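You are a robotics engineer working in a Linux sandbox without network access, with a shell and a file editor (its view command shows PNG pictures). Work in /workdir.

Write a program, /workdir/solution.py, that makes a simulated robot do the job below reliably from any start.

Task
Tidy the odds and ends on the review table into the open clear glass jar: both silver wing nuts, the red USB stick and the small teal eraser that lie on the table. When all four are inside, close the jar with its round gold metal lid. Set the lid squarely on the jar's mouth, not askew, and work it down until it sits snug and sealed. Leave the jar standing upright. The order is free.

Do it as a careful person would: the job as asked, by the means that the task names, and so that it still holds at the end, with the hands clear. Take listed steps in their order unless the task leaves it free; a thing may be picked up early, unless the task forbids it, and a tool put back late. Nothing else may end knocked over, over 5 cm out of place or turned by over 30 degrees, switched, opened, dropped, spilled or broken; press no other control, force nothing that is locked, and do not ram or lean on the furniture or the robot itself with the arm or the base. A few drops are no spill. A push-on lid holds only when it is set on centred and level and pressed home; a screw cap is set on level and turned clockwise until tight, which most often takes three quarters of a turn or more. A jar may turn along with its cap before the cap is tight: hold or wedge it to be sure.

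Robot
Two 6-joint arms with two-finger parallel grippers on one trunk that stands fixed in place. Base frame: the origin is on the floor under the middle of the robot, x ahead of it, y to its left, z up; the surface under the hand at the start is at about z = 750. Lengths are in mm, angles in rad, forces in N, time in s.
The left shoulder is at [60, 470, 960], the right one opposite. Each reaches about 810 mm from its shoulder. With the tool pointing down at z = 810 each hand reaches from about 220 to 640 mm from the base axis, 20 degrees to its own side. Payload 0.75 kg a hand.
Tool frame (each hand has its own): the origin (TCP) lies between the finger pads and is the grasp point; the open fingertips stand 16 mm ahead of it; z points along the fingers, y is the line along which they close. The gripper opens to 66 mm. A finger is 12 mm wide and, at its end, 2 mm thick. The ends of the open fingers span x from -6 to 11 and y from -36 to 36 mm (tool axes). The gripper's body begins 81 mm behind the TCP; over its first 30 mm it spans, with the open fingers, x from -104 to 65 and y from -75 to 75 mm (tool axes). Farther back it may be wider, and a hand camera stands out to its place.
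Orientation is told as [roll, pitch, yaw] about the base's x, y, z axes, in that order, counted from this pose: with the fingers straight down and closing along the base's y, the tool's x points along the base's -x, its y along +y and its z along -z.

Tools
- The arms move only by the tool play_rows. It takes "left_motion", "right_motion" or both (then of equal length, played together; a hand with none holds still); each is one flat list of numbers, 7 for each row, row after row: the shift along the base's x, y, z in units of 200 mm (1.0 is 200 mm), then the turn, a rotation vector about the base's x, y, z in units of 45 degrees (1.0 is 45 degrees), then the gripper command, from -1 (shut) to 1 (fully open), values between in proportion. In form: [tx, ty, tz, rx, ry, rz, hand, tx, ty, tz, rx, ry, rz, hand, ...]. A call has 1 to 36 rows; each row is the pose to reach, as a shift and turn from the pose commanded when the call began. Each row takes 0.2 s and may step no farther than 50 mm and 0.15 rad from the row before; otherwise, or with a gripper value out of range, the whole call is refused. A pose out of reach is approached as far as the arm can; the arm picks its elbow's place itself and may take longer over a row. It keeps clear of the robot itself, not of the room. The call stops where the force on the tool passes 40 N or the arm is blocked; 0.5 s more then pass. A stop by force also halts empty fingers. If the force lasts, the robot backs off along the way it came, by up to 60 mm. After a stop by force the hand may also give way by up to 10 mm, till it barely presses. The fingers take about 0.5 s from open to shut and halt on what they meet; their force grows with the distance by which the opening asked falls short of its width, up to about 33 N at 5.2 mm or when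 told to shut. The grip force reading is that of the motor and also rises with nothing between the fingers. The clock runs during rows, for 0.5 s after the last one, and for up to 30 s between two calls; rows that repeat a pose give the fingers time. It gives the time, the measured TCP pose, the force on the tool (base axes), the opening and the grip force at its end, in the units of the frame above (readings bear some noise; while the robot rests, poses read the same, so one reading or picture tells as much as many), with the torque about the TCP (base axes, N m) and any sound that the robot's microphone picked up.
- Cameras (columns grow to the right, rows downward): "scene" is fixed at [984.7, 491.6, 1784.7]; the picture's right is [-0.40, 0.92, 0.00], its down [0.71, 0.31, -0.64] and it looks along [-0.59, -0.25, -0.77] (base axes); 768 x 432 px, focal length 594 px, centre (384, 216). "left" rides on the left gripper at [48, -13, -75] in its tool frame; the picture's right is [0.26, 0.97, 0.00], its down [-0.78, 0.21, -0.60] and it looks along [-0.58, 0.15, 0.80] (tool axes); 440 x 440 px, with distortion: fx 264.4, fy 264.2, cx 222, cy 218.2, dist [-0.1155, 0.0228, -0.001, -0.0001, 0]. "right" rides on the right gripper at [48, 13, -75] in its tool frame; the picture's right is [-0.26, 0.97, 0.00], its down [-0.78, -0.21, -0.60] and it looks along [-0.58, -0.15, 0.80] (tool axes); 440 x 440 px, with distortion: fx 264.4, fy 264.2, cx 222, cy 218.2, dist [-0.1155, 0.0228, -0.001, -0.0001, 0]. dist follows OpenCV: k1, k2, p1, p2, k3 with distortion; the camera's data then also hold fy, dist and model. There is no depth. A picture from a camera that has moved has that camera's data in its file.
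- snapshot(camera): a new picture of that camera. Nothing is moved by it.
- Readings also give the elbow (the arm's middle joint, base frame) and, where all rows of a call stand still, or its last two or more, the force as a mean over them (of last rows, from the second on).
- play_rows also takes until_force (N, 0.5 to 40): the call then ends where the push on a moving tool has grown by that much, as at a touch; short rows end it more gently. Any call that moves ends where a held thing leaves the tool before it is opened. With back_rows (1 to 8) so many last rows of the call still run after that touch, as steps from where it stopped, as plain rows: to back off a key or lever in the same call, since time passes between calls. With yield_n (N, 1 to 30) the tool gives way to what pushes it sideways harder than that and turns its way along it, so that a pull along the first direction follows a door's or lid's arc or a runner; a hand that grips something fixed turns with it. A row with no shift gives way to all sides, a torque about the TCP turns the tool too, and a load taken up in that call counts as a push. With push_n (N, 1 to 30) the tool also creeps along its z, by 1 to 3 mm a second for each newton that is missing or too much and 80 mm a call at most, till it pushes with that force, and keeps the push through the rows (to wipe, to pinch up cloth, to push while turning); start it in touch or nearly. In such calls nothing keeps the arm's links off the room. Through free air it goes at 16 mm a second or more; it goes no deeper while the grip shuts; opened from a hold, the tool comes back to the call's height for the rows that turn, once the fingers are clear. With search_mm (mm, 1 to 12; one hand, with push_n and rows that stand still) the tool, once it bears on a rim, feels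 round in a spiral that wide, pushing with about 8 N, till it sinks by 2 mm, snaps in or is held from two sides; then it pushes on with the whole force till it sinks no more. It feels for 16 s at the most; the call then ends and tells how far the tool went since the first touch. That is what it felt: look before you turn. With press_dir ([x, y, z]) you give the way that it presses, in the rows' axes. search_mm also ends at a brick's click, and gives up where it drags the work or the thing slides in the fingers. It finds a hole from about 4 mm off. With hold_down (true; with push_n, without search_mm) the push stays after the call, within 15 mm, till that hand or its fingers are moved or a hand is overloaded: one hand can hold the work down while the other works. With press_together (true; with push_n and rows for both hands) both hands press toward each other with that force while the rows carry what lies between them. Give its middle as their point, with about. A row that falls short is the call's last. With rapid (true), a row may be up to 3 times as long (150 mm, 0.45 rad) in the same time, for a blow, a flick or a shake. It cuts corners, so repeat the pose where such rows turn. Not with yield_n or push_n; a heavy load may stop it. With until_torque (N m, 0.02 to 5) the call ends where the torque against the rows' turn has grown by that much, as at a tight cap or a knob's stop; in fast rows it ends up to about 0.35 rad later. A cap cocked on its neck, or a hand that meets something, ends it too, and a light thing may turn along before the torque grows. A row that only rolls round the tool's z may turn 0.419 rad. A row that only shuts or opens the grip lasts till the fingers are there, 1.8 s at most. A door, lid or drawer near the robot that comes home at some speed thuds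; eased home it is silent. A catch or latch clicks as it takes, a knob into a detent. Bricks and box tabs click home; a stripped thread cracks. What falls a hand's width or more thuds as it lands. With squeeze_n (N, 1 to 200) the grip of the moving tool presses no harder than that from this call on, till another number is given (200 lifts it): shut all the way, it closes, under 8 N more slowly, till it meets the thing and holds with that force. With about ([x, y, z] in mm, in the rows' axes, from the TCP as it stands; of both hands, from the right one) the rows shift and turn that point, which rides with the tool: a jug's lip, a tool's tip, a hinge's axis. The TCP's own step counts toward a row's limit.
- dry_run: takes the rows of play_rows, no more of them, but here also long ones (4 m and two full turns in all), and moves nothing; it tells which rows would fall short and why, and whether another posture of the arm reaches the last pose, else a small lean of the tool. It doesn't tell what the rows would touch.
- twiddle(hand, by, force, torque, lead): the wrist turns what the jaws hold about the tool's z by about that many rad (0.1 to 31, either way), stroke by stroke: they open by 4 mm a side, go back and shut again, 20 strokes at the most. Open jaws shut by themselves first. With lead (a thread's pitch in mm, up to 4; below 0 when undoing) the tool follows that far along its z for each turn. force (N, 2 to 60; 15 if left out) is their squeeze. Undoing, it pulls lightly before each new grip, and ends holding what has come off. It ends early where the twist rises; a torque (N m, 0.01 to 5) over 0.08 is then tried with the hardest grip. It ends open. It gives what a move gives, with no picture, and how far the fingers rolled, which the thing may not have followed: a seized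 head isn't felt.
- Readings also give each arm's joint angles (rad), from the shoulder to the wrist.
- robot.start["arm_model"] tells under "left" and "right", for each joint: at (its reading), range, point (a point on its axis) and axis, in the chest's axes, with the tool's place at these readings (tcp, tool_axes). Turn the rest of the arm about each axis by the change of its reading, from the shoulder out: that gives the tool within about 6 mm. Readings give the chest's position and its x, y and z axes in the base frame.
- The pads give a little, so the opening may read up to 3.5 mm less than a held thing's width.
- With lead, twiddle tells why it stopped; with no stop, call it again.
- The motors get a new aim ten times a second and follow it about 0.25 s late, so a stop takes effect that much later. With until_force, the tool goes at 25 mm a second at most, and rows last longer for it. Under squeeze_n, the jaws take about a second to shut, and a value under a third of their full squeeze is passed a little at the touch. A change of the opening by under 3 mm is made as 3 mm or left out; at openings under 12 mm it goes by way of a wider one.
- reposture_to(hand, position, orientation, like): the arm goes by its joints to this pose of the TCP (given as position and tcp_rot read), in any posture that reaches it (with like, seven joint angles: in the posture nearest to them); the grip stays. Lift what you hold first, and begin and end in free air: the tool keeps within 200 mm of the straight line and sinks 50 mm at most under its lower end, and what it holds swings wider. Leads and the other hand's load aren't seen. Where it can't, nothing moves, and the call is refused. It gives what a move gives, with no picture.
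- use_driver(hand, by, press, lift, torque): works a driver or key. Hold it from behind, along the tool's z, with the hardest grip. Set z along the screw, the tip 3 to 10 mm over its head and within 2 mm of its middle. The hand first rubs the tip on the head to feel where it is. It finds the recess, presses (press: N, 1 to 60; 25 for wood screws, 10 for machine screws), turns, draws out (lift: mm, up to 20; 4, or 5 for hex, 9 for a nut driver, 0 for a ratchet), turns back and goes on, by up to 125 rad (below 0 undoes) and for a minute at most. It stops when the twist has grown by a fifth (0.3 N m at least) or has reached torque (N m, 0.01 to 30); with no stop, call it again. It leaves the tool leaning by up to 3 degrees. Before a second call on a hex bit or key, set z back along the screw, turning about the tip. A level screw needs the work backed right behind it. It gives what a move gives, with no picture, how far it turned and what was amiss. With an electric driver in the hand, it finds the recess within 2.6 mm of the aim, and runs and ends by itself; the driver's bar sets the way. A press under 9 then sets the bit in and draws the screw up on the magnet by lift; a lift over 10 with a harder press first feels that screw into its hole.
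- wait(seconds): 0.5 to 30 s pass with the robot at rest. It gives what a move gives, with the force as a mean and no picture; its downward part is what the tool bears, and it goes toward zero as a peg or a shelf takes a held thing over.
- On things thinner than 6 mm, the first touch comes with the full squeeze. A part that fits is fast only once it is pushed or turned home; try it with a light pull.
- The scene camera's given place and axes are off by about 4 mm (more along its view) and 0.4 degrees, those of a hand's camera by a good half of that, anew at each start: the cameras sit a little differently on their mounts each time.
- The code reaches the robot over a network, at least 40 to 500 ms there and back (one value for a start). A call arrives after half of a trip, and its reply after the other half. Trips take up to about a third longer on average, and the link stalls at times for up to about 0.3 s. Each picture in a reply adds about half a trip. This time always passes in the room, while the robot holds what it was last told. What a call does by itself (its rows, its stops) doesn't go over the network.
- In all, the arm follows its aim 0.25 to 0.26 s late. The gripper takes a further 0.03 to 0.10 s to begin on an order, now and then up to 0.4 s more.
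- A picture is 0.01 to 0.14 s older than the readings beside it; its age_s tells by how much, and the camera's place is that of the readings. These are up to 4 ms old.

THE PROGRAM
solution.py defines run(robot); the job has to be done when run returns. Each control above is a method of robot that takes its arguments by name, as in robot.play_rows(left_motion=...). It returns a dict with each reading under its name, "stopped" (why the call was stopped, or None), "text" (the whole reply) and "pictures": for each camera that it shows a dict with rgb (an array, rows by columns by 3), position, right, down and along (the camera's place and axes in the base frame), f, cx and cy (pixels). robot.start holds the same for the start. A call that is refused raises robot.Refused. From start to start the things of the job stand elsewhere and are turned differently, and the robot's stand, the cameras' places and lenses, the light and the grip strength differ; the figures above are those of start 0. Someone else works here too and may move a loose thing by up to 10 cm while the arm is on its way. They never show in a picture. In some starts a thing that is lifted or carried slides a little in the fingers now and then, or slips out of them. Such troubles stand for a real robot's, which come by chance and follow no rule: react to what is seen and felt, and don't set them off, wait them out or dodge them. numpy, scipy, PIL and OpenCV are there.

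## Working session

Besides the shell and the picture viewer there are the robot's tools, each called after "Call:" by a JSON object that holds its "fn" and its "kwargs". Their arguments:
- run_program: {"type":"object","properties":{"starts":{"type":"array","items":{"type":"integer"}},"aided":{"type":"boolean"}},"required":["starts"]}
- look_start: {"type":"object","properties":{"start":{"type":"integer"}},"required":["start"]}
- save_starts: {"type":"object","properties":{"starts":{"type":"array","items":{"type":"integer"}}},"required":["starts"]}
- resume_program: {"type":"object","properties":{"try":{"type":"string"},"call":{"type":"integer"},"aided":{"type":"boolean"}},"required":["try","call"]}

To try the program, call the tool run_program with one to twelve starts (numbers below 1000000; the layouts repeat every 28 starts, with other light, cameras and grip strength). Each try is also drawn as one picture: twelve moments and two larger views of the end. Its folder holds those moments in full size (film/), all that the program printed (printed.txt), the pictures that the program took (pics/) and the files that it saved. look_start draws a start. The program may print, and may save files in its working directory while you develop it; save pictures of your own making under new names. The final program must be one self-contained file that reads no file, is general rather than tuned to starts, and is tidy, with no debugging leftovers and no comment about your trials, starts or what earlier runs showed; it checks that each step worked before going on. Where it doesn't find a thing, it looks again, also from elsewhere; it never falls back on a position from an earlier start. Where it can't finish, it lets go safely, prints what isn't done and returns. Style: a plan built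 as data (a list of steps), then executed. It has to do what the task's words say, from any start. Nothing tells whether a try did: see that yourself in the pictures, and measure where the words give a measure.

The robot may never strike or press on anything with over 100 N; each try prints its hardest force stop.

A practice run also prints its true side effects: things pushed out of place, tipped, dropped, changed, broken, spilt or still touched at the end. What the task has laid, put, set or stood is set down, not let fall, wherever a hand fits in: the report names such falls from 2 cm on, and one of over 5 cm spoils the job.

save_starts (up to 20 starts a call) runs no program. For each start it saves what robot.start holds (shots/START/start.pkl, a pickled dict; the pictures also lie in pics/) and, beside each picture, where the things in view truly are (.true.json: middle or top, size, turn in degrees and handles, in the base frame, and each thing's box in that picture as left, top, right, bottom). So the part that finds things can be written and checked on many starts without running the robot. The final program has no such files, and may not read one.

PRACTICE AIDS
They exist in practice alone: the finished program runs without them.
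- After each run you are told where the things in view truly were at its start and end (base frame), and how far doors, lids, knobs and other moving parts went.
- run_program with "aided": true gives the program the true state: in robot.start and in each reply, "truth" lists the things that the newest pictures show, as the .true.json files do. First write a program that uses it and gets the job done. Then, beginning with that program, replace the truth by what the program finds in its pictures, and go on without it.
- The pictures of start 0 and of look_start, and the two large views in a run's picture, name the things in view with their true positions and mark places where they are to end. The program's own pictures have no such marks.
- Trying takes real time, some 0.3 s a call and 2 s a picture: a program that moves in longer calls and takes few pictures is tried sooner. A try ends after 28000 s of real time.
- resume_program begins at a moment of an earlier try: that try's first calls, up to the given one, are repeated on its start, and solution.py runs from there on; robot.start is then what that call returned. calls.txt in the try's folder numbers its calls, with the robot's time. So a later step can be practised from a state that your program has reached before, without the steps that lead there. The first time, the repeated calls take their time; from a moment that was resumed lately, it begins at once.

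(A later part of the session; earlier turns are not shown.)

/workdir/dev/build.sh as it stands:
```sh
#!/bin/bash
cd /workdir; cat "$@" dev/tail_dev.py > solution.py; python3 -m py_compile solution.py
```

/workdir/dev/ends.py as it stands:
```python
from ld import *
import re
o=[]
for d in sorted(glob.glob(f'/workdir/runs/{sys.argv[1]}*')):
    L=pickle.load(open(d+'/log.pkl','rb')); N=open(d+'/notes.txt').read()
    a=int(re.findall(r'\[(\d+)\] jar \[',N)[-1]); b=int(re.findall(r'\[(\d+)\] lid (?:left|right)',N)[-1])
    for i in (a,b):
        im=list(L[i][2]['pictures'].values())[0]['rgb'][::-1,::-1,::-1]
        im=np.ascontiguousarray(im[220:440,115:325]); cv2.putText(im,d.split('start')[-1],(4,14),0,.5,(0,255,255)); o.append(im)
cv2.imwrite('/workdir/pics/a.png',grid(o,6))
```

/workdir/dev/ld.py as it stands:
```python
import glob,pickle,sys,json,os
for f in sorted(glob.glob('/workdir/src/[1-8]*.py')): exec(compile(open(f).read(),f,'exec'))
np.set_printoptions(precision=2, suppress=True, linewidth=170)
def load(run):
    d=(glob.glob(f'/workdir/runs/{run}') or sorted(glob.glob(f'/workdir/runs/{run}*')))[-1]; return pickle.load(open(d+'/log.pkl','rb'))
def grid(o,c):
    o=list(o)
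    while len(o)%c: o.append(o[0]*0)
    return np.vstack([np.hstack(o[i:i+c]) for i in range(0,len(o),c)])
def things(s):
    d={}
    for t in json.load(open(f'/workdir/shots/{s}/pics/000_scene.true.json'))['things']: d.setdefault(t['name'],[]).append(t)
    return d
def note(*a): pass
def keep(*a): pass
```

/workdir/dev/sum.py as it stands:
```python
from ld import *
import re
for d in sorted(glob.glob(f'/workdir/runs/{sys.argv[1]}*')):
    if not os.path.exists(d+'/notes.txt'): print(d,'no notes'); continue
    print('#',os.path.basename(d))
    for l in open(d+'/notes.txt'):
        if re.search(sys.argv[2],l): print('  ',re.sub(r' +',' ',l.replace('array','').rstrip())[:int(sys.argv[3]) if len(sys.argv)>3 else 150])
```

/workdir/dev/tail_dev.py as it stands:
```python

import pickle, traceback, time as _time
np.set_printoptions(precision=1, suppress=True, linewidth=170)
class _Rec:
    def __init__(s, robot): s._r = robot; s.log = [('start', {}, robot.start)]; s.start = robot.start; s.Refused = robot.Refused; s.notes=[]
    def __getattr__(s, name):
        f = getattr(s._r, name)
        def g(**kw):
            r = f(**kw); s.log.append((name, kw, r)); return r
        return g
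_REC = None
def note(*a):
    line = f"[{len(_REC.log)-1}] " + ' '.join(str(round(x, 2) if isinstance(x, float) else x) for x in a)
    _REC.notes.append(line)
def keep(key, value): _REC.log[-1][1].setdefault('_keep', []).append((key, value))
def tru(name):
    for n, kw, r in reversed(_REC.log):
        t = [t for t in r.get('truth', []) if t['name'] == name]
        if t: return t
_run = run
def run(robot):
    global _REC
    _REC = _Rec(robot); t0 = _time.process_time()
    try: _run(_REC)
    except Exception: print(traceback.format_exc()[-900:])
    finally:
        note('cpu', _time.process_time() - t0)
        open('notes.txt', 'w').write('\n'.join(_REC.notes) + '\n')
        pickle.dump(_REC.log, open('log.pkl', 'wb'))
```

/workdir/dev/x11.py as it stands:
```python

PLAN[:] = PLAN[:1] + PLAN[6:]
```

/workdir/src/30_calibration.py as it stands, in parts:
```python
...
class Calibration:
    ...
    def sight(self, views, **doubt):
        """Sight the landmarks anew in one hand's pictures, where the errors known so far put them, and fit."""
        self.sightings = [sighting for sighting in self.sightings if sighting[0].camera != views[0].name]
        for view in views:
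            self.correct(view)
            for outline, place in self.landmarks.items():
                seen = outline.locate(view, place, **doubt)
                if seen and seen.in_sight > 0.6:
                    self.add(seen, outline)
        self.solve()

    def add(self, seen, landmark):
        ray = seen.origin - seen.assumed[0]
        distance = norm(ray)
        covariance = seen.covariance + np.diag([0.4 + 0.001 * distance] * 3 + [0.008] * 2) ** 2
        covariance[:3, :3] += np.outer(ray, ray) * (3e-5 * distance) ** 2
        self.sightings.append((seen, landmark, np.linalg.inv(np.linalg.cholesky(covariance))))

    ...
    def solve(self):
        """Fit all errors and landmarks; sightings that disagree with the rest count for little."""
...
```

```bash
cd /workdir; grep -n "PLATFORM_FRONT\|keeps sliding\|come down onto\|def sight" src/*.py | cut -c1-140; (cd dev; python3 sum.py 038 'lid|draw|push|!!' 160); dev/build.sh src/[1-8]*.py dev/x11.py
```

```text
src/10_geometry.py:29:PLATFORM_FRONT, PLATFORM_TOP = 178.0, 834.0
src/30_calibration.py:56:    def sight(self, views, **doubt):
src/40_arm.py:49:        gap = edge_gap(body[:, 0] - PLATFORM_FRONT, body[:, 2] - PLATFORM_TOP)
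src/70_job.py:446:            raise Failure("the lid keeps sliding in the fingers")
src/70_job.py:455:            raise Failure("the lid doesn't come down onto the mouth")
# 038_start207
   [0] == square the lid in the jar's mouth
   [4] lid right [ 1.2 -10.2 0.3] [-25. 35.7 1.5] 0.87 0.54 1.0
   [8] draw [-0.8 -0.6] 38.55 0.96
   [9] draw [-0.8 -0.6] 33.4 0.86
   [10] draw [-0.8 -0.6] 29.53 1.0
   [11] draw [-0.8 -0.6] 21.2 0.34
   [14] lid right [ 2.2 2. -1.4] [ 0.4 -0.5 0. ] 0.97 0.74 1.0
   [14] == press the lid home
   [19] push 3 [0.2 0.3 2.1]
   [20] push 3 [0.3 0.4 1.3] snap
   [23] lid right [-0.4 -0.4 -2.3] [ 0.4 -0.2 0. ] 1.0 0.7 1.0
```

Call:
{"fn": "resume_program", "kwargs": {"try": "033_start207", "call": 161}}

```text
start 207: the program ran to its end; ended at 551 s after 70 calls; force stops 0; side effects: none; picture: runs/039_start207/film.png
truly, at the start (base frame, mm): wing nut middle [277.0, 185.0, 760.0], turned -130.0 degrees; glass storage jar middle [293.0, -24.0, 797.0], turned -157.0 degrees; wing nut middle [383.0, 133.0, 760.0], turned -169.0 degrees; usb stick middle [443.0, 304.0, 754.0], turned 120.0 degrees; eraser middle [297.0, -268.0, 756.0], turned -7.0 degrees; lid middle [420.0, -170.0, 825.0], turned -90.0 degrees; dial middle [420.0, -170.0, 798.0], turned to 0.0 degrees (shut 0.0, open 355.0); kitchen timer middle [420.0, -170.0, 767.0], turned -90.0 degrees; tare button middle [594.0, 204.0, 768.0], slid to -0.0 (shut 0.0, open 2.0); scale power button middle [594.0, 296.0, 768.0], slid to -0.0 (shut 0.0, open 2.0); padlock middle [590.0, -150.0, 757.0], turned -70.0 degrees; calliper slider middle [583.0, 106.0, 757.0], slid to 12.0 (shut 0.0, open 145.0); digital calliper middle [574.0, 49.0, 754.0], turned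 -90.0 degrees; digital scale middle [650.0, 250.0, 760.0], turned -90.0 degrees; index card middle [575.0, -280.0, 751.0], turned -87.0 degrees
truly, at the end (base frame, mm): wing nut middle [275.0, -113.0, 764.0], turned -112.0 degrees; glass storage jar middle [295.0, -115.0, 797.0], turned -157.0 degrees; wing nut middle [297.0, -124.0, 785.0], turned 111.0 degrees; usb stick middle [299.0, -119.0, 771.0], turned 115.0 degrees; eraser middle [298.0, -118.0, 761.0], turned 31.0 degrees; rubber stamp middle [580.0, -430.0, 785.0], turned -90.0 degrees; lid middle [295.0, -115.0, 847.0], turned -94.0 degrees; dial middle [420.0, -171.0, 798.0], turned to 0.0 degrees (shut 0.0, open 355.0); kitchen timer middle [420.0, -171.0, 767.0], turned -90.0 degrees; index card middle [575.0, -280.0, 751.0], turned -87.0 degrees
truly, parts that move: dial turns from 0 (shut) to 355 (open) degrees: 0 at the start, 0 to 0 on the way, 0 at the end; tare button slides from 0 (shut) to 2 (open) mm: -0 at the start, -0 to -0 on the way, -0 at the end; scale power button slides from 0 (shut) to 2 (open) mm: -0 at the start, -0 to -0 on the way, -0 at the end; calliper slider slides from 0 (shut) to 145 (open) mm: 12 at the start, 12 to 12 on the way, 12 at the end; small carton lid turns from 0 (shut) to 150 (open) degrees: -0 at the start, -0 to -0 on the way, -0 at the end; ink pad lid turns from 0 (shut) to 150 (open) degrees: -0 at the start, -0 to -0 on the way, -0 at the end; torch button slides from 0 (shut) to 2 (open) mm: -0 at the start, -0 to -0 on the way, -0 at the end
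The jar is filled and sealed.
```

```bash
cd /workdir; (cd dev; python3 sum.py 039 'lid |hold|draw|push|!!' 140); dev/build.sh src/[1-8]*.py
```

```text
# 039_start207
   [31] == set the lid on the jar
   [37] lid left [0.2 0.7 1.2] [ 0.2 -0.1 0. ] 0.95 0.7 1.0
   [42] lid in [ 2.5 -0. -1.1] 45.0 [ 99.4 100. 99.4 99.4 93.7 91.4] -81.85 left
   [43] lid grip [ 2.5 -0.3 -1. ] 24.6
   [45] lid left [-1.9 -7.2 -0.1] [4.6 0.3 0. ] 0.86 0.52 0.89
   [45] hold [ 5.4 10.5 45.7] [ 0.5 -99.8 -5.8]
   [49] lid left [-1.1 -7.2 -1. ] [12.7 3.5 0. ] 0.92 0.6 0.89
   [49] hold [ 5.4 10.5 45.7] [ 0.2 -99.8 -5.8]
   [51] lid down [-1.6 0.1 0.8] 24.3
   [54] == square the lid in the jar's mouth
   [59] lid right [ 0.9 -0.6 -1.1] [ 0.3 -0.2 0. ] 0.98 0.71 1.0
   [59] == press the lid home
   [65] push 3 [ 0.7 -1.4 2.2]
   [66] push 3 [ 0.2 -1.9 1.3] snap
   [69] lid right [-0.2 0.3 -2.5] [ 0.6 -0.5 0. ] 0.98 0.71 1.0
```

Call:
{"fn": "run_program", "kwargs": {"starts": [202,300,301,302,303,304,305,306,307,308,309,310]}}

```text
start 202: the program ran to its end; ended at 340 s after 159 calls; force stops 0; side effects: none; picture: runs/040_start202/film.png
truly, at the start (base frame, mm): wing nut middle [417.0, 169.0, 760.0], turned -4.0 degrees; glass storage jar middle [385.0, -29.0, 797.0], turned -156.0 degrees; wing nut middle [408.0, 288.0, 760.0], turned 34.0 degrees; usb stick middle [500.0, 171.0, 754.0], turned -1.0 degrees; eraser middle [504.0, -359.0, 756.0], turned 95.0 degrees; lid middle [470.0, -170.0, 825.0], turned -90.0 degrees; dial middle [470.0, -170.0, 798.0], turned to 0.0 degrees (shut 0.0, open 355.0); kitchen timer middle [470.0, -170.0, 767.0], turned -90.0 degrees; calliper slider middle [633.0, 106.0, 757.0], slid to 12.0 (shut 0.0, open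 145.0); padlock middle [640.0, -150.0, 757.0], turned -70.0 degrees; digital calliper middle [624.0, 49.0, 754.0], turned -90.0 degrees; tare button middle [644.0, 204.0, 768.0], slid to -0.0 (shut 0.0, open 2.0); index card middle [625.0, -280.0, 751.0], turned -87.0 degrees; scale power button middle [644.0, 296.0, 768.0], slid to -0.0 (shut 0.0, open 2.0)
truly, at the end (base frame, mm): wing nut middle [413.0, -42.0, 767.0], turned -117.0 degrees; glass storage jar middle [385.0, -29.0, 797.0], turned -155.0 degrees; wing nut middle [401.0, -38.0, 772.0], turned -22.0 degrees; usb stick middle [379.0, -32.0, 773.0], turned -9.0 degrees; eraser middle [376.0, -21.0, 761.0], turned 48.0 degrees; dial middle [470.0, -170.0, 798.0], turned to 0.0 degrees (shut 0.0, open 355.0); rubber stamp middle [630.0, -430.0, 785.0], turned -90.0 degrees; kitchen timer middle [470.0, -170.0, 767.0], turned -90.0 degrees
truly, parts that move: dial turns from 0 (shut) to 355 (open) degrees: 0 at the start, 0 to 0 on the way, 0 at the end; calliper slider slides from 0 (shut) to 145 (open) mm: 12 at the start, 12 to 12 on the way, 12 at the end; tare button slides from 0 (shut) to 2 (open) mm: -0 at the start, -0 to -0 on the way, -0 at the end; scale power button slides from 0 (shut) to 2 (open) mm: -0 at the start, -0 to -0 on the way, -0 at the end; ink pad lid turns from 0 (shut) to 150 (open) degrees: -0 at the start, -0 to -0 on the way, -0 at the end; torch button slides from 0 (shut) to 2 (open) mm: -0 at the start, -0 to -0 on the way, -0 at the end; small carton lid turns from 0 (shut) to 150 (open) degrees: -0 at the start, -0 to -0 on the way, -0 at the end
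The jar is filled and sealed.

start 300: the program ran to its end; ended at 392 s after 181 calls; force stops 0; side effects: none; picture: runs/040_start300/film.png
truly, at the start (base frame, mm): wing nut middle [508.0, 86.0, 760.0], turned 7.0 degrees; glass storage jar middle [478.0, -23.0, 797.0], turned 91.0 degrees; wing nut middle [496.0, 183.0, 760.0], turned -13.0 degrees; usb stick middle [542.0, 329.0, 754.0], turned 105.0 degrees; eraser middle [412.0, -343.0, 756.0], turned -42.0 degrees; lid middle [470.0, -170.0, 825.0], turned -90.0 degrees; dial middle [470.0, -170.0, 798.0], turned to 0.0 degrees (shut 0.0, open 355.0); kitchen timer middle [470.0, -170.0, 767.0], turned -90.0 degrees; padlock middle [640.0, -150.0, 757.0], turned -70.0 degrees; index card middle [625.0, -280.0, 751.0], turned -87.0 degrees
truly, at the end (base frame, mm): wing nut middle [476.0, -7.0, 776.0], turned -28.0 degrees; glass storage jar middle [478.0, -23.0, 797.0], turned 91.0 degrees; wing nut middle [503.0, -28.0, 761.0], turned -98.0 degrees; usb stick middle [464.0, -33.0, 771.0], turned 132.0 degrees; eraser middle [479.0, -17.0, 761.0], turned 39.0 degrees; dial middle [470.0, -170.0, 798.0], turned to 0.0 degrees (shut 0.0, open 355.0); rubber stamp middle [630.0, -430.0, 785.0], turned -90.0 degrees; kitchen timer middle [470.0, -170.0, 767.0], turned -90.0 degrees
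truly, parts that move: dial turns from 0 (shut) to 355 (open) degrees: 0 at the start, 0 to 0 on the way, 0 at the end; calliper slider slides from 0 (shut) to 145 (open) mm: 12 at the start, 12 to 12 on the way, 12 at the end; torch button slides from 0 (shut) to 2 (open) mm: -0 at the start, -0 to -0 on the way, -0 at the end; tare button slides from 0 (shut) to 2 (open) mm: -0 at the start, -0 to -0 on the way, -0 at the end; ink pad lid turns from 0 (shut) to 150 (open) degrees: -0 at the start, -0 to -0 on the way, -0 at the end; scale power button slides from 0 (shut) to 2 (open) mm: -0 at the start, -0 to -0 on the way, -0 at the end; small carton lid turns from 0 (shut) to 150 (open) degrees: -0 at the start, -0 to -0 on the way, -0 at the end
The jar is filled and sealed.

start 301: the program ran to its end; ended at 341 s after 173 calls; force stops 0; side effects: none; picture: runs/040_start301/film.png
truly, at the start (base frame, mm): wing nut middle [321.0, 136.0, 760.0], turned -88.0 degrees; glass storage jar middle [412.0, -14.0, 797.0], turned -53.0 degrees; wing nut middle [381.0, 88.0, 760.0], turned -69.0 degrees; usb stick middle [461.0, 193.0, 754.0], turned 12.0 degrees; eraser middle [379.0, -183.0, 756.0], turned -25.0 degrees; lid middle [470.0, -170.0, 825.0], turned -90.0 degrees; dial middle [470.0, -170.0, 798.0], turned to 0.0 degrees (shut 0.0, open 355.0); kitchen timer middle [470.0, -170.0, 767.0], turned -90.0 degrees; padlock middle [640.0, -150.0, 757.0], turned -70.0 degrees; calliper slider middle [633.0, 106.0, 757.0], slid to 12.0 (shut 0.0, open 145.0); tare button middle [644.0, 204.0, 768.0], slid to -0.0 (shut 0.0, open 2.0); digital calliper middle [624.0, 49.0, 754.0], turned -90.0 degrees; index card middle [625.0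, -280.0, 751.0], turned -87.0 degrees; scale power button middle [644.0, 296.0, 768.0], slid to -0.0 (shut 0.0, open 2.0)
truly, at the end (base frame, mm): wing nut middle [416.0, -35.0, 765.0], turned -112.0 degrees; glass storage jar middle [412.0, -14.0, 797.0], turned -52.0 degrees; wing nut middle [407.0, 11.0, 773.0], turned -25.0 degrees; usb stick middle [436.0, -11.0, 783.0], turned -172.0 degrees; eraser middle [407.0, -16.0, 761.0], turned 68.0 degrees; dial middle [470.0, -170.0, 798.0], turned to 0.0 degrees (shut 0.0, open 355.0); rubber stamp middle [630.0, -430.0, 785.0], turned -90.0 degrees; kitchen timer middle [470.0, -170.0, 767.0], turned -90.0 degrees
truly, parts that move: dial turns from 0 (shut) to 355 (open) degrees: 0 at the start, 0 to 0 on the way, 0 at the end; calliper slider slides from 0 (shut) to 145 (open) mm: 12 at the start, 12 to 12 on the way, 12 at the end; tare button slides from 0 (shut) to 2 (open) mm: -0 at the start, -0 to -0 on the way, -0 at the end; scale power button slides from 0 (shut) to 2 (open) mm: -0 at the start, -0 to -0 on the way, -0 at the end; ink pad lid turns from 0 (shut) to 150 (open) degrees: -0 at the start, -0 to -0 on the way, -0 at the end; torch button slides from 0 (shut) to 2 (open) mm: -0 at the start, -0 to -0 on the way, -0 at the end; small carton lid turns from 0 (shut) to 150 (open) degrees: -0 at the start, -0 to -0 on the way, -0 at the end
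The jar is filled and sealed.

start 302: the program ran to its end; ended at 339 s after 164 calls; force stops 0; side effects: none; picture: runs/040_start302/film.png
truly, at the start (base frame, mm): wing nut middle [554.0, 97.0, 760.0], turned 13.0 degrees; glass storage jar middle [410.0, -48.0, 797.0], turned -100.0 degrees; wing nut middle [440.0, 242.0, 760.0], turned -76.0 degrees; usb stick middle [590.0, 274.0, 754.0], turned -140.0 degrees; eraser middle [533.0, -260.0, 756.0], turned -112.0 degrees; lid middle [520.0, -170.0, 825.0], turned -90.0 degrees; dial middle [520.0, -170.0, 798.0], turned to 0.0 degrees (shut 0.0, open 355.0); kitchen timer middle [520.0, -170.0, 767.0], turned -90.0 degrees
truly, at the end (base frame, mm): wing nut middle [400.0, -72.0, 769.0], turned -31.0 degrees; glass storage jar middle [410.0, -48.0, 797.0], turned -100.0 degrees; wing nut middle [425.0, -60.0, 781.0], turned -59.0 degrees; usb stick middle [416.0, -55.0, 770.0], turned 120.0 degrees; eraser middle [405.0, -46.0, 761.0], turned -137.0 degrees; dial middle [520.0, -170.0, 798.0], turned to 0.0 degrees (shut 0.0, open 355.0)
truly, parts that move: dial turns from 0 (shut) to 355 (open) degrees: 0 at the start, 0 to 0 on the way, 0 at the end; calliper slider slides from 0 (shut) to 145 (open) mm: 12 at the start, 12 to 12 on the way, 12 at the end; ink pad lid turns from 0 (shut) to 150 (open) degrees: -0 at the start, -0 to -0 on the way, -0 at the end; torch button slides from 0 (shut) to 2 (open) mm: -0 at the start, -0 to -0 on the way, -0 at the end; tare button slides from 0 (shut) to 2 (open) mm: -0 at the start, -0 to -0 on the way, -0 at the end; scale power button slides from 0 (shut) to 2 (open) mm: -0 at the start, -0 to -0 on the way, -0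 at the end; small carton lid turns from 0 (shut) to 150 (open) degrees: -0 at the start, -0 to -0 on the way, -0 at the end
The jar is filled and sealed.

start 303: the program ran to its end; ended at 341 s after 163 calls; force stops 0; side effects: none; picture: runs/040_start303/film.png
truly, at the start (base frame, mm): wing nut middle [333.0, 88.0, 760.0], turned -53.0 degrees; glass storage jar middle [486.0, -105.0, 797.0], turned 59.0 degrees; wing nut middle [322.0, -1.0, 760.0], turned -65.0 degrees; usb stick middle [362.0, 217.0, 754.0], turned -144.0 degrees; eraser middle [415.0, -451.0, 756.0], turned -152.0 degrees; lid middle [470.0, -220.0, 825.0], turned -90.0 degrees; dial middle [470.0, -220.0, 798.0], turned to 0.0 degrees (shut 0.0, open 355.0); kitchen timer middle [470.0, -220.0, 767.0], turned -90.0 degrees
truly, at the end (base frame, mm): wing nut middle [503.0, -87.0, 765.0], turned 116.0 degrees; glass storage jar middle [488.0, -104.0, 797.0], turned 59.0 degrees; wing nut middle [475.0, -86.0, 773.0], turned -130.0 degrees; usb stick middle [495.0, -100.0, 764.0], turned 93.0 degrees; eraser middle [480.0, -105.0, 761.0], turned -88.0 degrees; dial middle [470.0, -220.0, 798.0], turned to 0.0 degrees (shut 0.0, open 355.0); kitchen timer middle [470.0, -220.0, 767.0], turned -90.0 degrees; rubber stamp middle [630.0, -480.0, 785.0], turned -90.0 degrees
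truly, parts that move: dial turns from 0 (shut) to 355 (open) degrees: 0 at the start, 0 to 0 on the way, 0 at the end; calliper slider slides from 0 (shut) to 145 (open) mm: 12 at the start, 12 to 12 on the way, 12 at the end; torch button slides from 0 (shut) to 2 (open) mm: -0 at the start, -0 to -0 on the way, -0 at the end; tare button slides from 0 (shut) to 2 (open) mm: -0 at the start, -0 to -0 on the way, -0 at the end; ink pad lid turns from 0 (shut) to 150 (open) degrees: -0 at the start, -0 to -0 on the way, -0 at the end; scale power button slides from 0 (shut) to 2 (open) mm: -0 at the start, -0 to -0 on the way, -0 at the end; small carton lid turns from 0 (shut) to 150 (open) degrees: -0 at the start, -0 to -0 on the way, -0 at the end
The jar is filled and sealed.

start 304: the program ran to its end; ended at 403 s after 162 calls; force stops 0; side effects: none; picture: runs/040_start304/film.png
truly, at the start (base frame, mm): wing nut middle [486.0, 84.0, 760.0], turned 87.0 degrees; glass storage jar middle [408.0, -43.0, 797.0], turned 92.0 degrees; wing nut middle [451.0, 178.0, 760.0], turned -71.0 degrees; usb stick middle [354.0, 300.0, 754.0], turned -160.0 degrees; eraser middle [529.0, -309.0, 756.0], turned 146.0 degrees; lid middle [470.0, -220.0, 825.0], turned -90.0 degrees; dial middle [470.0, -220.0, 798.0], turned to 0.0 degrees (shut 0.0, open 355.0); kitchen timer middle [470.0, -220.0, 767.0], turned -90.0 degrees; tare button middle [644.0, 154.0, 768.0], slid to -0.0 (shut 0.0, open 2.0); calliper slider middle [633.0, 56.0, 757.0], slid to 12.0 (shut 0.0, open 145.0); digital calliper middle [624.0, -1.0, 754.0], turned -90.0 degrees; scale power button middle [644.0, 246.0, 768.0], slid to -0.0 (shut 0.0, open 2.0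)
truly, at the end (base frame, mm): wing nut middle [400.0, -60.0, 770.0], turned 104.0 degrees; glass storage jar middle [409.0, -42.0, 797.0], turned 92.0 degrees; wing nut middle [417.0, -52.0, 765.0], turned -103.0 degrees; usb stick middle [428.0, -33.0, 772.0], turned 110.0 degrees; eraser middle [398.0, -37.0, 761.0], turned 63.0 degrees; dial middle [470.0, -220.0, 798.0], turned to 0.0 degrees (shut 0.0, open 355.0); kitchen timer middle [470.0, -220.0, 767.0], turned -90.0 degrees; rubber stamp middle [630.0, -480.0, 785.0], turned -90.0 degrees
truly, parts that move: dial turns from 0 (shut) to 355 (open) degrees: 0 at the start, 0 to 0 on the way, 0 at the end; tare button slides from 0 (shut) to 2 (open) mm: -0 at the start, -0 to -0 on the way, -0 at the end; calliper slider slides from 0 (shut) to 145 (open) mm: 12 at the start, 12 to 12 on the way, 12 at the end; scale power button slides from 0 (shut) to 2 (open) mm: -0 at the start, -0 to -0 on the way, -0 at the end; ink pad lid turns from 0 (shut) to 150 (open) degrees: -0 at the start, -0 to -0 on the way, -0 at the end; torch button slides from 0 (shut) to 2 (open) mm: -0 at the start, -0 to -0 on the way, -0 at the end; small carton lid turns from 0 (shut) to 150 (open) degrees: -0 at the start, -0 to -0 on the way, -0 at the end
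The jar is filled and sealed.

start 305: the program ran to its end; ended at 389 s after 163 calls; force stops 1, the hardest at 42 N; side effects: none; picture: runs/040_start305/film.png
truly, at the start (base frame, mm): wing nut middle [515.0, 178.0, 760.0], turned -4.0 degrees; glass storage jar middle [438.0, 9.0, 797.0], turned -147.0 degrees; wing nut middle [409.0, 164.0, 760.0], turned -82.0 degrees; usb stick middle [358.0, 249.0, 754.0], turned -140.0 degrees; eraser middle [434.0, -257.0, 756.0], turned 123.0 degrees; lid middle [520.0, -220.0, 825.0], turned -90.0 degrees; dial middle [520.0, -220.0, 798.0], turned to 0.0 degrees (shut 0.0, open 355.0); kitchen timer middle [520.0, -220.0, 767.0], turned -90.0 degrees; scale power button middle [694.0, 246.0, 768.0], slid to -0.0 (shut 0.0, open 2.0); tare button middle [694.0, 154.0, 768.0], slid to -0.0 (shut 0.0, open 2.0); padlock middle [690.0, -200.0, 757.0], turned -70.0 degrees; calliper slider middle [683.0, 56.0, 757.0], slid to 12.0 (shut 0.0, open 145.0)
truly, at the end (base frame, mm): wing nut middle [439.0, -11.0, 764.0], turned -75.0 degrees; glass storage jar middle [438.0, 9.0, 797.0], turned -147.0 degrees; wing nut middle [448.0, 5.0, 775.0], turned 140.0 degrees; usb stick middle [460.0, 11.0, 774.0], turned 88.0 degrees; eraser middle [432.0, 9.0, 761.0], turned -137.0 degrees; dial middle [520.0, -220.0, 798.0], turned to 0.0 degrees (shut 0.0, open 355.0); kitchen timer middle [520.0, -220.0, 767.0], turned -90.0 degrees
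truly, parts that move: dial turns from 0 (shut) to 355 (open) degrees: 0 at the start, 0 to 0 on the way, 0 at the end; scale power button slides from 0 (shut) to 2 (open) mm: -0 at the start, -0 to -0 on the way, -0 at the end; tare button slides from 0 (shut) to 2 (open) mm: -0 at the start, -0 to -0 on the way, -0 at the end; calliper slider slides from 0 (shut) to 145 (open) mm: 12 at the start, 12 to 12 on the way, 12 at the end; ink pad lid turns from 0 (shut) to 150 (open) degrees: -0 at the start, -0 to -0 on the way, -0 at the end; torch button slides from 0 (shut) to 2 (open) mm: -0 at the start, -0 to -0 on the way, -0 at the end; small carton lid turns from 0 (shut) to 150 (open) degrees: -0 at the start, -0 to -0 on the way, -0 at the end
The jar is filled and sealed.

start 306: the program ran to its end; ended at 338 s after 165 calls; force stops 0; side effects: none; picture: runs/040_start306/film.png
truly, at the start (base frame, mm): wing nut middle [453.0, 188.0, 760.0], turned -125.0 degrees; glass storage jar middle [379.0, 32.0, 797.0], turned 89.0 degrees; wing nut middle [291.0, 193.0, 760.0], turned 13.0 degrees; usb stick middle [373.0, 398.0, 754.0], turned -136.0 degrees; eraser middle [299.0, -364.0, 756.0], turned -131.0 degrees; lid middle [420.0, -170.0, 825.0], turned -90.0 degrees; dial middle [420.0, -170.0, 798.0], turned to 0.0 degrees (shut 0.0, open 355.0); kitchen timer middle [420.0, -170.0, 767.0], turned -90.0 degrees; tare button middle [594.0, 204.0, 768.0], slid to -0.0 (shut 0.0, open 2.0); scale power button middle [594.0, 296.0, 768.0], slid to -0.0 (shut 0.0, open 2.0); calliper slider middle [583.0, 106.0, 757.0], slid to 12.0 (shut 0.0, open 145.0); padlock middle [590.0, -150.0, 757.0], turned -70.0 degrees; digital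 calliper middle [574.0, 49.0, 754.0], turned -90.0 degrees; digital scale middle [650.0, 250.0, 760.0], turned -90.0 degrees; index card middle [575.0, -280.0, 751.0], turned -87.0 degrees
truly, at the end (base frame, mm): wing nut middle [395.0, 32.0, 773.0], turned -84.0 degrees; glass storage jar middle [379.0, 32.0, 797.0], turned 89.0 degrees; wing nut middle [405.0, 44.0, 769.0], turned -79.0 degrees; usb stick middle [365.0, 32.0, 771.0], turned 113.0 degrees; eraser middle [378.0, 35.0, 761.0], turned -121.0 degrees; rubber stamp middle [580.0, -430.0, 785.0], turned -90.0 degrees; dial middle [420.0, -170.0, 798.0], turned to 0.0 degrees (shut 0.0, open 355.0); kitchen timer middle [420.0, -170.0, 767.0], turned -90.0 degrees; index card middle [575.0, -280.0, 751.0], turned -87.0 degrees
truly, parts that move: dial turns from 0 (shut) to 355 (open) degrees: 0 at the start, 0 to 0 on the way, 0 at the end; tare button slides from 0 (shut) to 2 (open) mm: -0 at the start, -0 to -0 on the way, -0 at the end; scale power button slides from 0 (shut) to 2 (open) mm: -0 at the start, -0 to -0 on the way, -0 at the end; calliper slider slides from 0 (shut) to 145 (open) mm: 12 at the start, 12 to 12 on the way, 12 at the end; small carton lid turns from 0 (shut) to 150 (open) degrees: -0 at the start, -0 to -0 on the way, -0 at the end; ink pad lid turns from 0 (shut) to 150 (open) degrees: -0 at the start, -0 to -0 on the way, -0 at the end; torch button slides from 0 (shut) to 2 (open) mm: -0 at the start, -0 to -0 on the way, -0 at the end
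The jar is filled and sealed.

start 307: the program ran to its end; ended at 348 s after 167 calls; force stops 0; side effects: none; picture: runs/040_start307/film.png
truly, at the start (base frame, mm): wing nut middle [449.0, 144.0, 760.0], turned -2.0 degrees; glass storage jar middle [445.0, 37.0, 797.0], turned 146.0 degrees; wing nut middle [434.0, 280.0, 760.0], turned -96.0 degrees; usb stick middle [354.0, 378.0, 754.0], turned 22.0 degrees; eraser middle [353.0, -327.0, 756.0], turned 7.0 degrees; lid middle [470.0, -120.0, 825.0], turned -90.0 degrees; dial middle [470.0, -120.0, 798.0], turned to 0.0 degrees (shut 0.0, open 355.0); kitchen timer middle [470.0, -120.0, 767.0], turned -90.0 degrees; scale power button middle [644.0, 346.0, 768.0], slid to -0.0 (shut 0.0, open 2.0); tare button middle [644.0, 254.0, 768.0], slid to -0.0 (shut 0.0, open 2.0); calliper slider middle [633.0, 156.0, 757.0], slid to 12.0 (shut 0.0, open 145.0); digital scale middle [700.0, 300.0, 760.0], turned -90.0 degrees; digital calliper middle [624.0, 99.0, 754.0], turned -90.0 degrees; padlock middle [640.0, -100.0, 757.0], turned -70.0 degrees; index card middle [625.0, -230.0, 751.0], turned -87.0 degrees
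truly, at the end (base frame, mm): wing nut middle [476.0, 43.0, 769.0], turned -81.0 degrees; glass storage jar middle [445.0, 37.0, 797.0], turned 146.0 degrees; wing nut middle [465.0, 47.0, 779.0], turned -61.0 degrees; usb stick middle [455.0, 34.0, 770.0], turned -131.0 degrees; eraser middle [436.0, 37.0, 761.0], turned 112.0 degrees; rubber stamp middle [630.0, -380.0, 785.0], turned -90.0 degrees
truly, parts that move: dial turns from 0 (shut) to 355 (open) degrees: 0 at the start, 0 to 0 on the way, 0 at the end; scale power button slides from 0 (shut) to 2 (open) mm: -0 at the start, -0 to -0 on the way, -0 at the end; tare button slides from 0 (shut) to 2 (open) mm: -0 at the start, -0 to -0 on the way, -0 at the end; calliper slider slides from 0 (shut) to 145 (open) mm: 12 at the start, 12 to 12 on the way, 12 at the end; torch button slides from 0 (shut) to 2 (open) mm: -0 at the start, -0 to -0 on the way, -0 at the end; ink pad lid turns from 0 (shut) to 150 (open) degrees: -0 at the start, -0 to -0 on the way, -0 at the end; small carton lid turns from 0 (shut) to 150 (open) degrees: -0 at the start, -0 to -0 on the way, -0 at the end
The jar is filled and sealed.

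start 308: the program did not end by itself; ended at 91 s after 32 calls; force stops 0; side effects: none; picture: runs/040_start308/film.png
truly, at the start (base frame, mm): wing nut middle [597.0, 141.0, 760.0], turned -36.0 degrees; glass storage jar middle [457.0, 31.0, 797.0], turned 167.0 degrees; wing nut middle [350.0, 55.0, 760.0], turned 138.0 degrees; usb stick middle [414.0, 349.0, 754.0], turned 152.0 degrees; eraser middle [495.0, -413.0, 756.0], turned -5.0 degrees; lid middle [520.0, -170.0, 825.0], turned -90.0 degrees; dial middle [520.0, -170.0, 798.0], turned to 0.0 degrees (shut 0.0, open 355.0); kitchen timer middle [520.0, -170.0, 767.0], turned -90.0 degrees
truly, at the end (base frame, mm): wing nut middle [597.0, 141.0, 760.0], turned -36.0 degrees; glass storage jar middle [457.0, 31.0, 797.0], turned 167.0 degrees; wing nut middle [350.0, 55.0, 760.0], turned 138.0 degrees; usb stick middle [414.0, 349.0, 754.0], turned 152.0 degrees; eraser middle [495.0, -413.0, 756.0], turned -5.0 degrees; lid middle [520.0, -170.0, 825.0], turned -90.0 degrees; dial middle [520.0, -170.0, 798.0], turned to 0.0 degrees (shut 0.0, open 355.0)
truly, parts that move: dial turns from 0 (shut) to 355 (open) degrees: 0 at the start, 0 to 0 on the way, 0 at the end; ink pad lid turns from 0 (shut) to 150 (open) degrees: -0 at the start, -0 to -0 on the way, -0 at the end; calliper slider slides from 0 (shut) to 145 (open) mm: 12 at the start, 12 to 12 on the way, 12 at the end; tare button slides from 0 (shut) to 2 (open) mm: -0 at the start, -0 to -0 on the way, -0 at the end; torch button slides from 0 (shut) to 2 (open) mm: -0 at the start, -0 to -0 on the way, -0 at the end; scale power button slides from 0 (shut) to 2 (open) mm: -0 at the start,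 -0 to -0 on the way, -0 at the end

start 309: the program ran to its end; ended at 410 s after 204 calls; force stops 1, the hardest at 40 N; side effects: none; picture: runs/040_start309/film.png
truly, at the start (base frame, mm): wing nut middle [405.0, 157.0, 760.0], turned -134.0 degrees; glass storage jar middle [384.0, -44.0, 797.0], turned -58.0 degrees; wing nut middle [510.0, 98.0, 760.0], turned -149.0 degrees; usb stick middle [394.0, 357.0, 754.0], turned -32.0 degrees; eraser middle [596.0, -308.0, 756.0], turned 165.0 degrees; lid middle [520.0, -170.0, 825.0], turned -90.0 degrees; dial middle [520.0, -170.0, 798.0], turned to 0.0 degrees (shut 0.0, open 355.0); kitchen timer middle [520.0, -170.0, 767.0], turned -90.0 degrees; padlock middle [690.0, -150.0, 757.0], turned -70.0 degrees; index card middle [675.0, -280.0, 751.0], turned -87.0 degrees; calliper slider middle [683.0, 106.0, 757.0], slid to 12.0 (shut 0.0, open 145.0)
truly, at the end (base frame, mm): wing nut middle [425.0, -133.0, 766.0], turned 65.0 degrees; glass storage jar middle [407.0, -124.0, 797.0], turned -59.0 degrees; wing nut middle [387.0, -139.0, 777.0], turned 97.0 degrees; usb stick middle [408.0, -106.0, 771.0], turned 1.0 degrees; eraser middle [404.0, -123.0, 761.0], turned -136.0 degrees; lid middle [407.0, -122.0, 847.0], turned -84.0 degrees; dial middle [520.0, -170.0, 798.0], turned to 0.0 degrees (shut 0.0, open 355.0)
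truly, parts that move: dial turns from 0 (shut) to 355 (open) degrees: 0 at the start, 0 to 0 on the way, 0 at the end; calliper slider slides from 0 (shut) to 145 (open) mm: 12 at the start, 12 to 12 on the way, 12 at the end; ink pad lid turns from 0 (shut) to 150 (open) degrees: -0 at the start, -0 to -0 on the way, -0 at the end; tare button slides from 0 (shut) to 2 (open) mm: -0 at the start, -0 to -0 on the way, -0 at the end; scale power button slides from 0 (shut) to 2 (open) mm: -0 at the start, -0 to -0 on the way, -0 at the end; torch button slides from 0 (shut) to 2 (open) mm: -0 at the start, -0 to -0 on the way, -0 at the end
Trying to find the jar and the lid, and calibrate on them: the pictures of the jar and the lid don't agree.
The jar is filled and sealed.

start 310: the program ran to its end; ended at 349 s after 186 calls; force stops 0; side effects: none; picture: runs/040_start310/film.png
truly, at the start (base frame, mm): wing nut middle [414.0, 236.0, 760.0], turned -126.0 degrees; glass storage jar middle [480.0, -56.0, 797.0], turned -11.0 degrees; wing nut middle [500.0, 182.0, 760.0], turned 119.0 degrees; usb stick middle [578.0, 243.0, 754.0], turned 123.0 degrees; eraser middle [501.0, -385.0, 756.0], turned -81.0 degrees; lid middle [520.0, -170.0, 825.0], turned -90.0 degrees; dial middle [520.0, -170.0, 798.0], turned to 0.0 degrees (shut 0.0, open 355.0); kitchen timer middle [520.0, -170.0, 767.0], turned -90.0 degrees; padlock middle [690.0, -150.0, 757.0], turned -70.0 degrees
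truly, at the end (base frame, mm): wing nut middle [471.0, -36.0, 763.0], turned 43.0 degrees; glass storage jar middle [480.0, -56.0, 797.0], turned -11.0 degrees; wing nut middle [470.0, -66.0, 772.0], turned 79.0 degrees; usb stick middle [501.0, -53.0, 775.0], turned 92.0 degrees; eraser middle [482.0, -54.0, 761.0], turned 45.0 degrees; dial middle [520.0, -170.0, 798.0], turned to 0.0 degrees (shut 0.0, open 355.0)
truly, parts that move: dial turns from 0 (shut) to 355 (open) degrees: 0 at the start, 0 to 0 on the way, 0 at the end; calliper slider slides from 0 (shut) to 145 (open) mm: 12 at the start, 12 to 12 on the way, 12 at the end; torch button slides from 0 (shut) to 2 (open) mm: -0 at the start, -0 to -0 on the way, -0 at the end; tare button slides from 0 (shut) to 2 (open) mm: -0 at the start, -0 to -0 on the way, -0 at the end; ink pad lid turns from 0 (shut) to 150 (open) degrees: -0 at the start, -0 to -0 on the way, -0 at the end; scale power button slides from 0 (shut) to 2 (open) mm: -0 at the start, -0 to -0 on the way, -0 at the end; turntable button slides from 0 (shut) to 2 (open) mm: -0 at the start, -0 to -0 on the way, -0 at the end; small carton lid turns from 0 (shut) to 150 (open) degrees: -0 at the start, -0 to -0 on the way, -0 at the end
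The jar is filled and sealed.
```

```bash
cd /workdir; ls -la runs/040_start308 runs/040_start308/pics | head -60; cat runs/040_start308/printed.txt; tail -6 runs/040_start308/calls.txt; cat runs/040_start308/notes.txt 2>/dev/null | cut -c1-200; free -m; df -h /workdir /tmp | cat; du -sh runs
```

```text
runs/040_start308:
total 1364
drwxr-xr-x   4 agent agent    4096 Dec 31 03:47 .
drwxr-xr-x 106 agent agent    4096 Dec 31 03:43 ..
-rw-r--r--   1 agent agent     612 Jan  1  1970 calls.txt
drwxr-xr-x   2 agent agent    4096 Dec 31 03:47 film
-rw-r--r--   1 agent agent 1288938 Jan  1  1970 film.png
drwxr-xr-x   2 agent agent    4096 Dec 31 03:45 pics
-rw-r--r--   1 agent agent       0 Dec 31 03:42 printed.txt
-rw-r--r--   1 agent agent   83413 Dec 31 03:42 solution.py

runs/040_start308/pics:
total 5440
drwxr-xr-x 2 agent agent   4096 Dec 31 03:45 .
drwxr-xr-x 4 agent agent   4096 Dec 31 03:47 ..
-rw-r--r-- 1 agent agent    275 Jan  1  1970 000_left.json
-rw-r--r-- 1 agent agent 242246 Jan  1  1970 000_left.png
-rw-r--r-- 1 agent agent    278 Jan  1  1970 000_right.json
-rw-r--r-- 1 agent agent 261253 Jan  1  1970 000_right.png
-rw-r--r-- 1 agent agent    195 Jan  1  1970 000_scene.json
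-rw-r--r-- 1 agent agent 465791 Jan  1  1970 000_scene.png
-rw-r--r-- 1 agent agent    195 Jan  1  1970 004_scene.json
-rw-r--r-- 1 agent agent 464797 Jan  1  1970 004_scene.png
-rw-r--r-- 1 agent agent    195 Jan  1  1970 005_scene.json
-rw-r--r-- 1 agent agent 463236 Jan  1  1970 005_scene.png
-rw-r--r-- 1 agent agent    277 Jan  1  1970 009_right.json
-rw-r--r-- 1 agent agent 283128 Jan  1  1970 009_right.png
-rw-r--r-- 1 agent agent    276 Jan  1  1970 012_right.json
-rw-r--r-- 1 agent agent 247263 Jan  1  1970 012_right.png
-rw-r--r-- 1 agent agent    274 Jan  1  1970 015_right.json
-rw-r--r-- 1 agent agent 251426 Jan  1  1970 015_right.png
-rw-r--r-- 1 agent agent    274 Jan  1  1970 017_right.json
-rw-r--r-- 1 agent agent 254262 Jan  1  1970 017_right.png
-rw-r--r-- 1 agent agent    274 Jan  1  1970 020_right.json
-rw-r--r-- 1 agent agent 267322 Jan  1  1970 020_right.png
-rw-r--r-- 1 agent agent    279 Jan  1  1970 023_right.json
-rw-r--r-- 1 agent agent 257674 Jan  1  1970 023_right.png
-rw-r--r-- 1 agent agent    274 Jan  1  1970 027_left.json
-rw-r--r-- 1 agent agent 230851 Jan  1  1970 027_left.png
-rw-r--r-- 1 agent agent    275 Jan  1  1970 030_left.json
-rw-r--r-- 1 agent agent 263937 Jan  1  1970 030_left.png
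-rw-r--r-- 1 agent agent    276 Jan  1  1970 033_left.json
-rw-r--r-- 1 agent agent 264473 Jan  1  1970 033_left.png
-rw-r--r-- 1 agent agent    276 Jan  1  1970 035_left.json
-rw-r--r-- 1 agent agent 259113 Jan  1  1970 035_left.png
-rw-r--r-- 1 agent agent    276 Jan  1  1970 037_left.json
-rw-r--r-- 1 agent agent 261531 Jan  1  1970 037_left.png
-rw-r--r-- 1 agent agent    277 Jan  1  1970 040_left.json
-rw-r--r-- 1 agent agent 244989 Jan  1  1970 040_left.png
-rw-r--r-- 1 agent agent    194 Jan  1  1970 043_scene.json
-rw-r--r-- 1 agent agent 463278 Jan  1  1970 043_scene.png
27 75.5 s play_rows
28 75.7 s snapshot
29 79.2 s play_rows
30 79.4 s snapshot
31 90.4 s play_rows
32 90.5 s snapshot
               total        used        free      shared  buff/cache   available
Mem:            3984         364        3213          13         636        3620
Swap:              0           0           0
Filesystem      Size  Used Avail Use% Mounted on
/dev/vda        252G  5.9G   76G   8% /
/dev/vda        252G  5.9G   76G   8% /
4.3G	runs
```

```bash
cd /workdir; python3 - <<'E'
p='/workdir/src/30_calibration.py'; s=open(p).read()
a='''                    self.add(seen, outline)
        self.solve()
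'''
assert a in s
open(p,'w').write(s.replace(a,'''                    self.add(seen, outline)
                view.edge_maps.clear()
        self.solve()
'''))
E
cd dev; OMP_NUM_THREADS=1 python3 - <<'E'
import resource,t71
r=t71.one(('/workdir/runs/040_start300',0)); print(r[:3],r[-1],'peak MB',resource.getrusage(0).ru_maxrss//1024)
E
sed -i 's/^    L=pickle.load/    if not os.path.exists(d+"\/log.pkl"): continue\n    L=pickle.load/' ends.py; python3 ends.py 040; python3 - <<'E'
import glob,re,os,pickle
for d in sorted(glob.glob('/workdir/runs/040*')):
    if not os.path.exists(d+'/notes.txt'): continue
    N=open(d+'/notes.txt').read(); f=lambda p:re.findall(p,N)
    L=pickle.load(open(d+'/log.pkl','rb'))
    print(d[-3:],'hold',[h.split()[-1] for h in f(r'hold \[([^\]]*)\]')],'wipes',len(f('draw'))//4,'snap',bool(f('snap')),'last',re.sub(' +',' ',f(r'lid (?:left|right) (.*)')[-1]),f(r'cpu (.*)'),[(i,r['stopped']) for i,(n,k,r) in enumerate(L) if r.get('stopped')],[(i,str(r[k])[:70]) for i,(n,_,r) in enumerate(L) for k in r if 'out of reach' in k])
E
```

```text
('040_start300@0', True, {'left': (12, 12, 0.4), 'right': (12, 12, 0.8)}) 22.2 peak MB 254
202 hold ['47.1', '47.2'] wipes 0 snap True last [-1.5 -2.1 -2.8] [ 0.3 -0.2 0. ] 0.96 0.7 1.0 ['37.01'] [] []
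300 hold ['45.6', '46.3', '46.2'] wipes 0 snap True last [-1.6 -1.6 -3.2] [ 0.5 -0.1 0. ] 0.96 0.69 1.0 ['40.59'] [] []
301 hold ['47.6', '47.4'] wipes 0 snap True last [-1. -1.8 -1.2] [ 0.6 -0.2 0. ] 0.97 0.71 1.0 ['37.19'] [] []
302 hold ['46.5', '46.6'] wipes 0 snap True last [-1.5 -2.2 -3.1] [ 0.5 -0. 0. ] 0.96 0.68 1.0 ['37.92'] [] []
303 hold ['45.7', '45.3'] wipes 0 snap True last [ 0.3 0.1 -3.5] [ 0.5 -0.3 0. ] 0.94 0.69 1.0 ['38.21'] [] []
304 hold ['47.', '47.1'] wipes 0 snap True last [-0.2 0.3 -3.7] [ 0.4 -0.6 0. ] 0.98 0.72 1.0 ['38.8'] [] []
305 hold ['45.5', '44.9'] wipes 0 snap False last [-0.5 -1.4 -3.6] [-0.2 -0.4 0. ] 0.96 0.71 1.0 ['34.61'] [(159, 'stopped in row 3 (left hand): the force on the tool passed its limit at 42 N (the readings are from after the stop); the commanded pose is now the measured one')] []
306 hold ['45.7', '45.9'] wipes 0 snap True last [-0.8 -1.8 -3.8] [-0.6 -0.7 0. ] 0.97 0.69 1.0 ['36.25'] [] []
307 hold ['47.', '47.1'] wipes 0 snap True last [-1.3 -2. -2.9] [-0.5 -0.6 0. ] 0.99 0.73 1.0 ['36.58'] [] []
309 hold ['44.8', '44.6'] wipes 0 snap False last [-0.7 -0.1 -2.7] [0.4 0.2 0. ] 1.0 0.73 1.0 ['52.3'] [(200, 'stopped in row 4 (right hand): the force on the tool passed its limit at 40 N (the readings are from after the stop); the commanded pose is now the measured one')] []
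310 hold ['45.7', '45.7'] wipes 0 snap True last [-0.9 -1.6 -3. ] [ 0.8 -0.2 0. ] 0.99 0.7 1.0 ['41.6'] [] []
```

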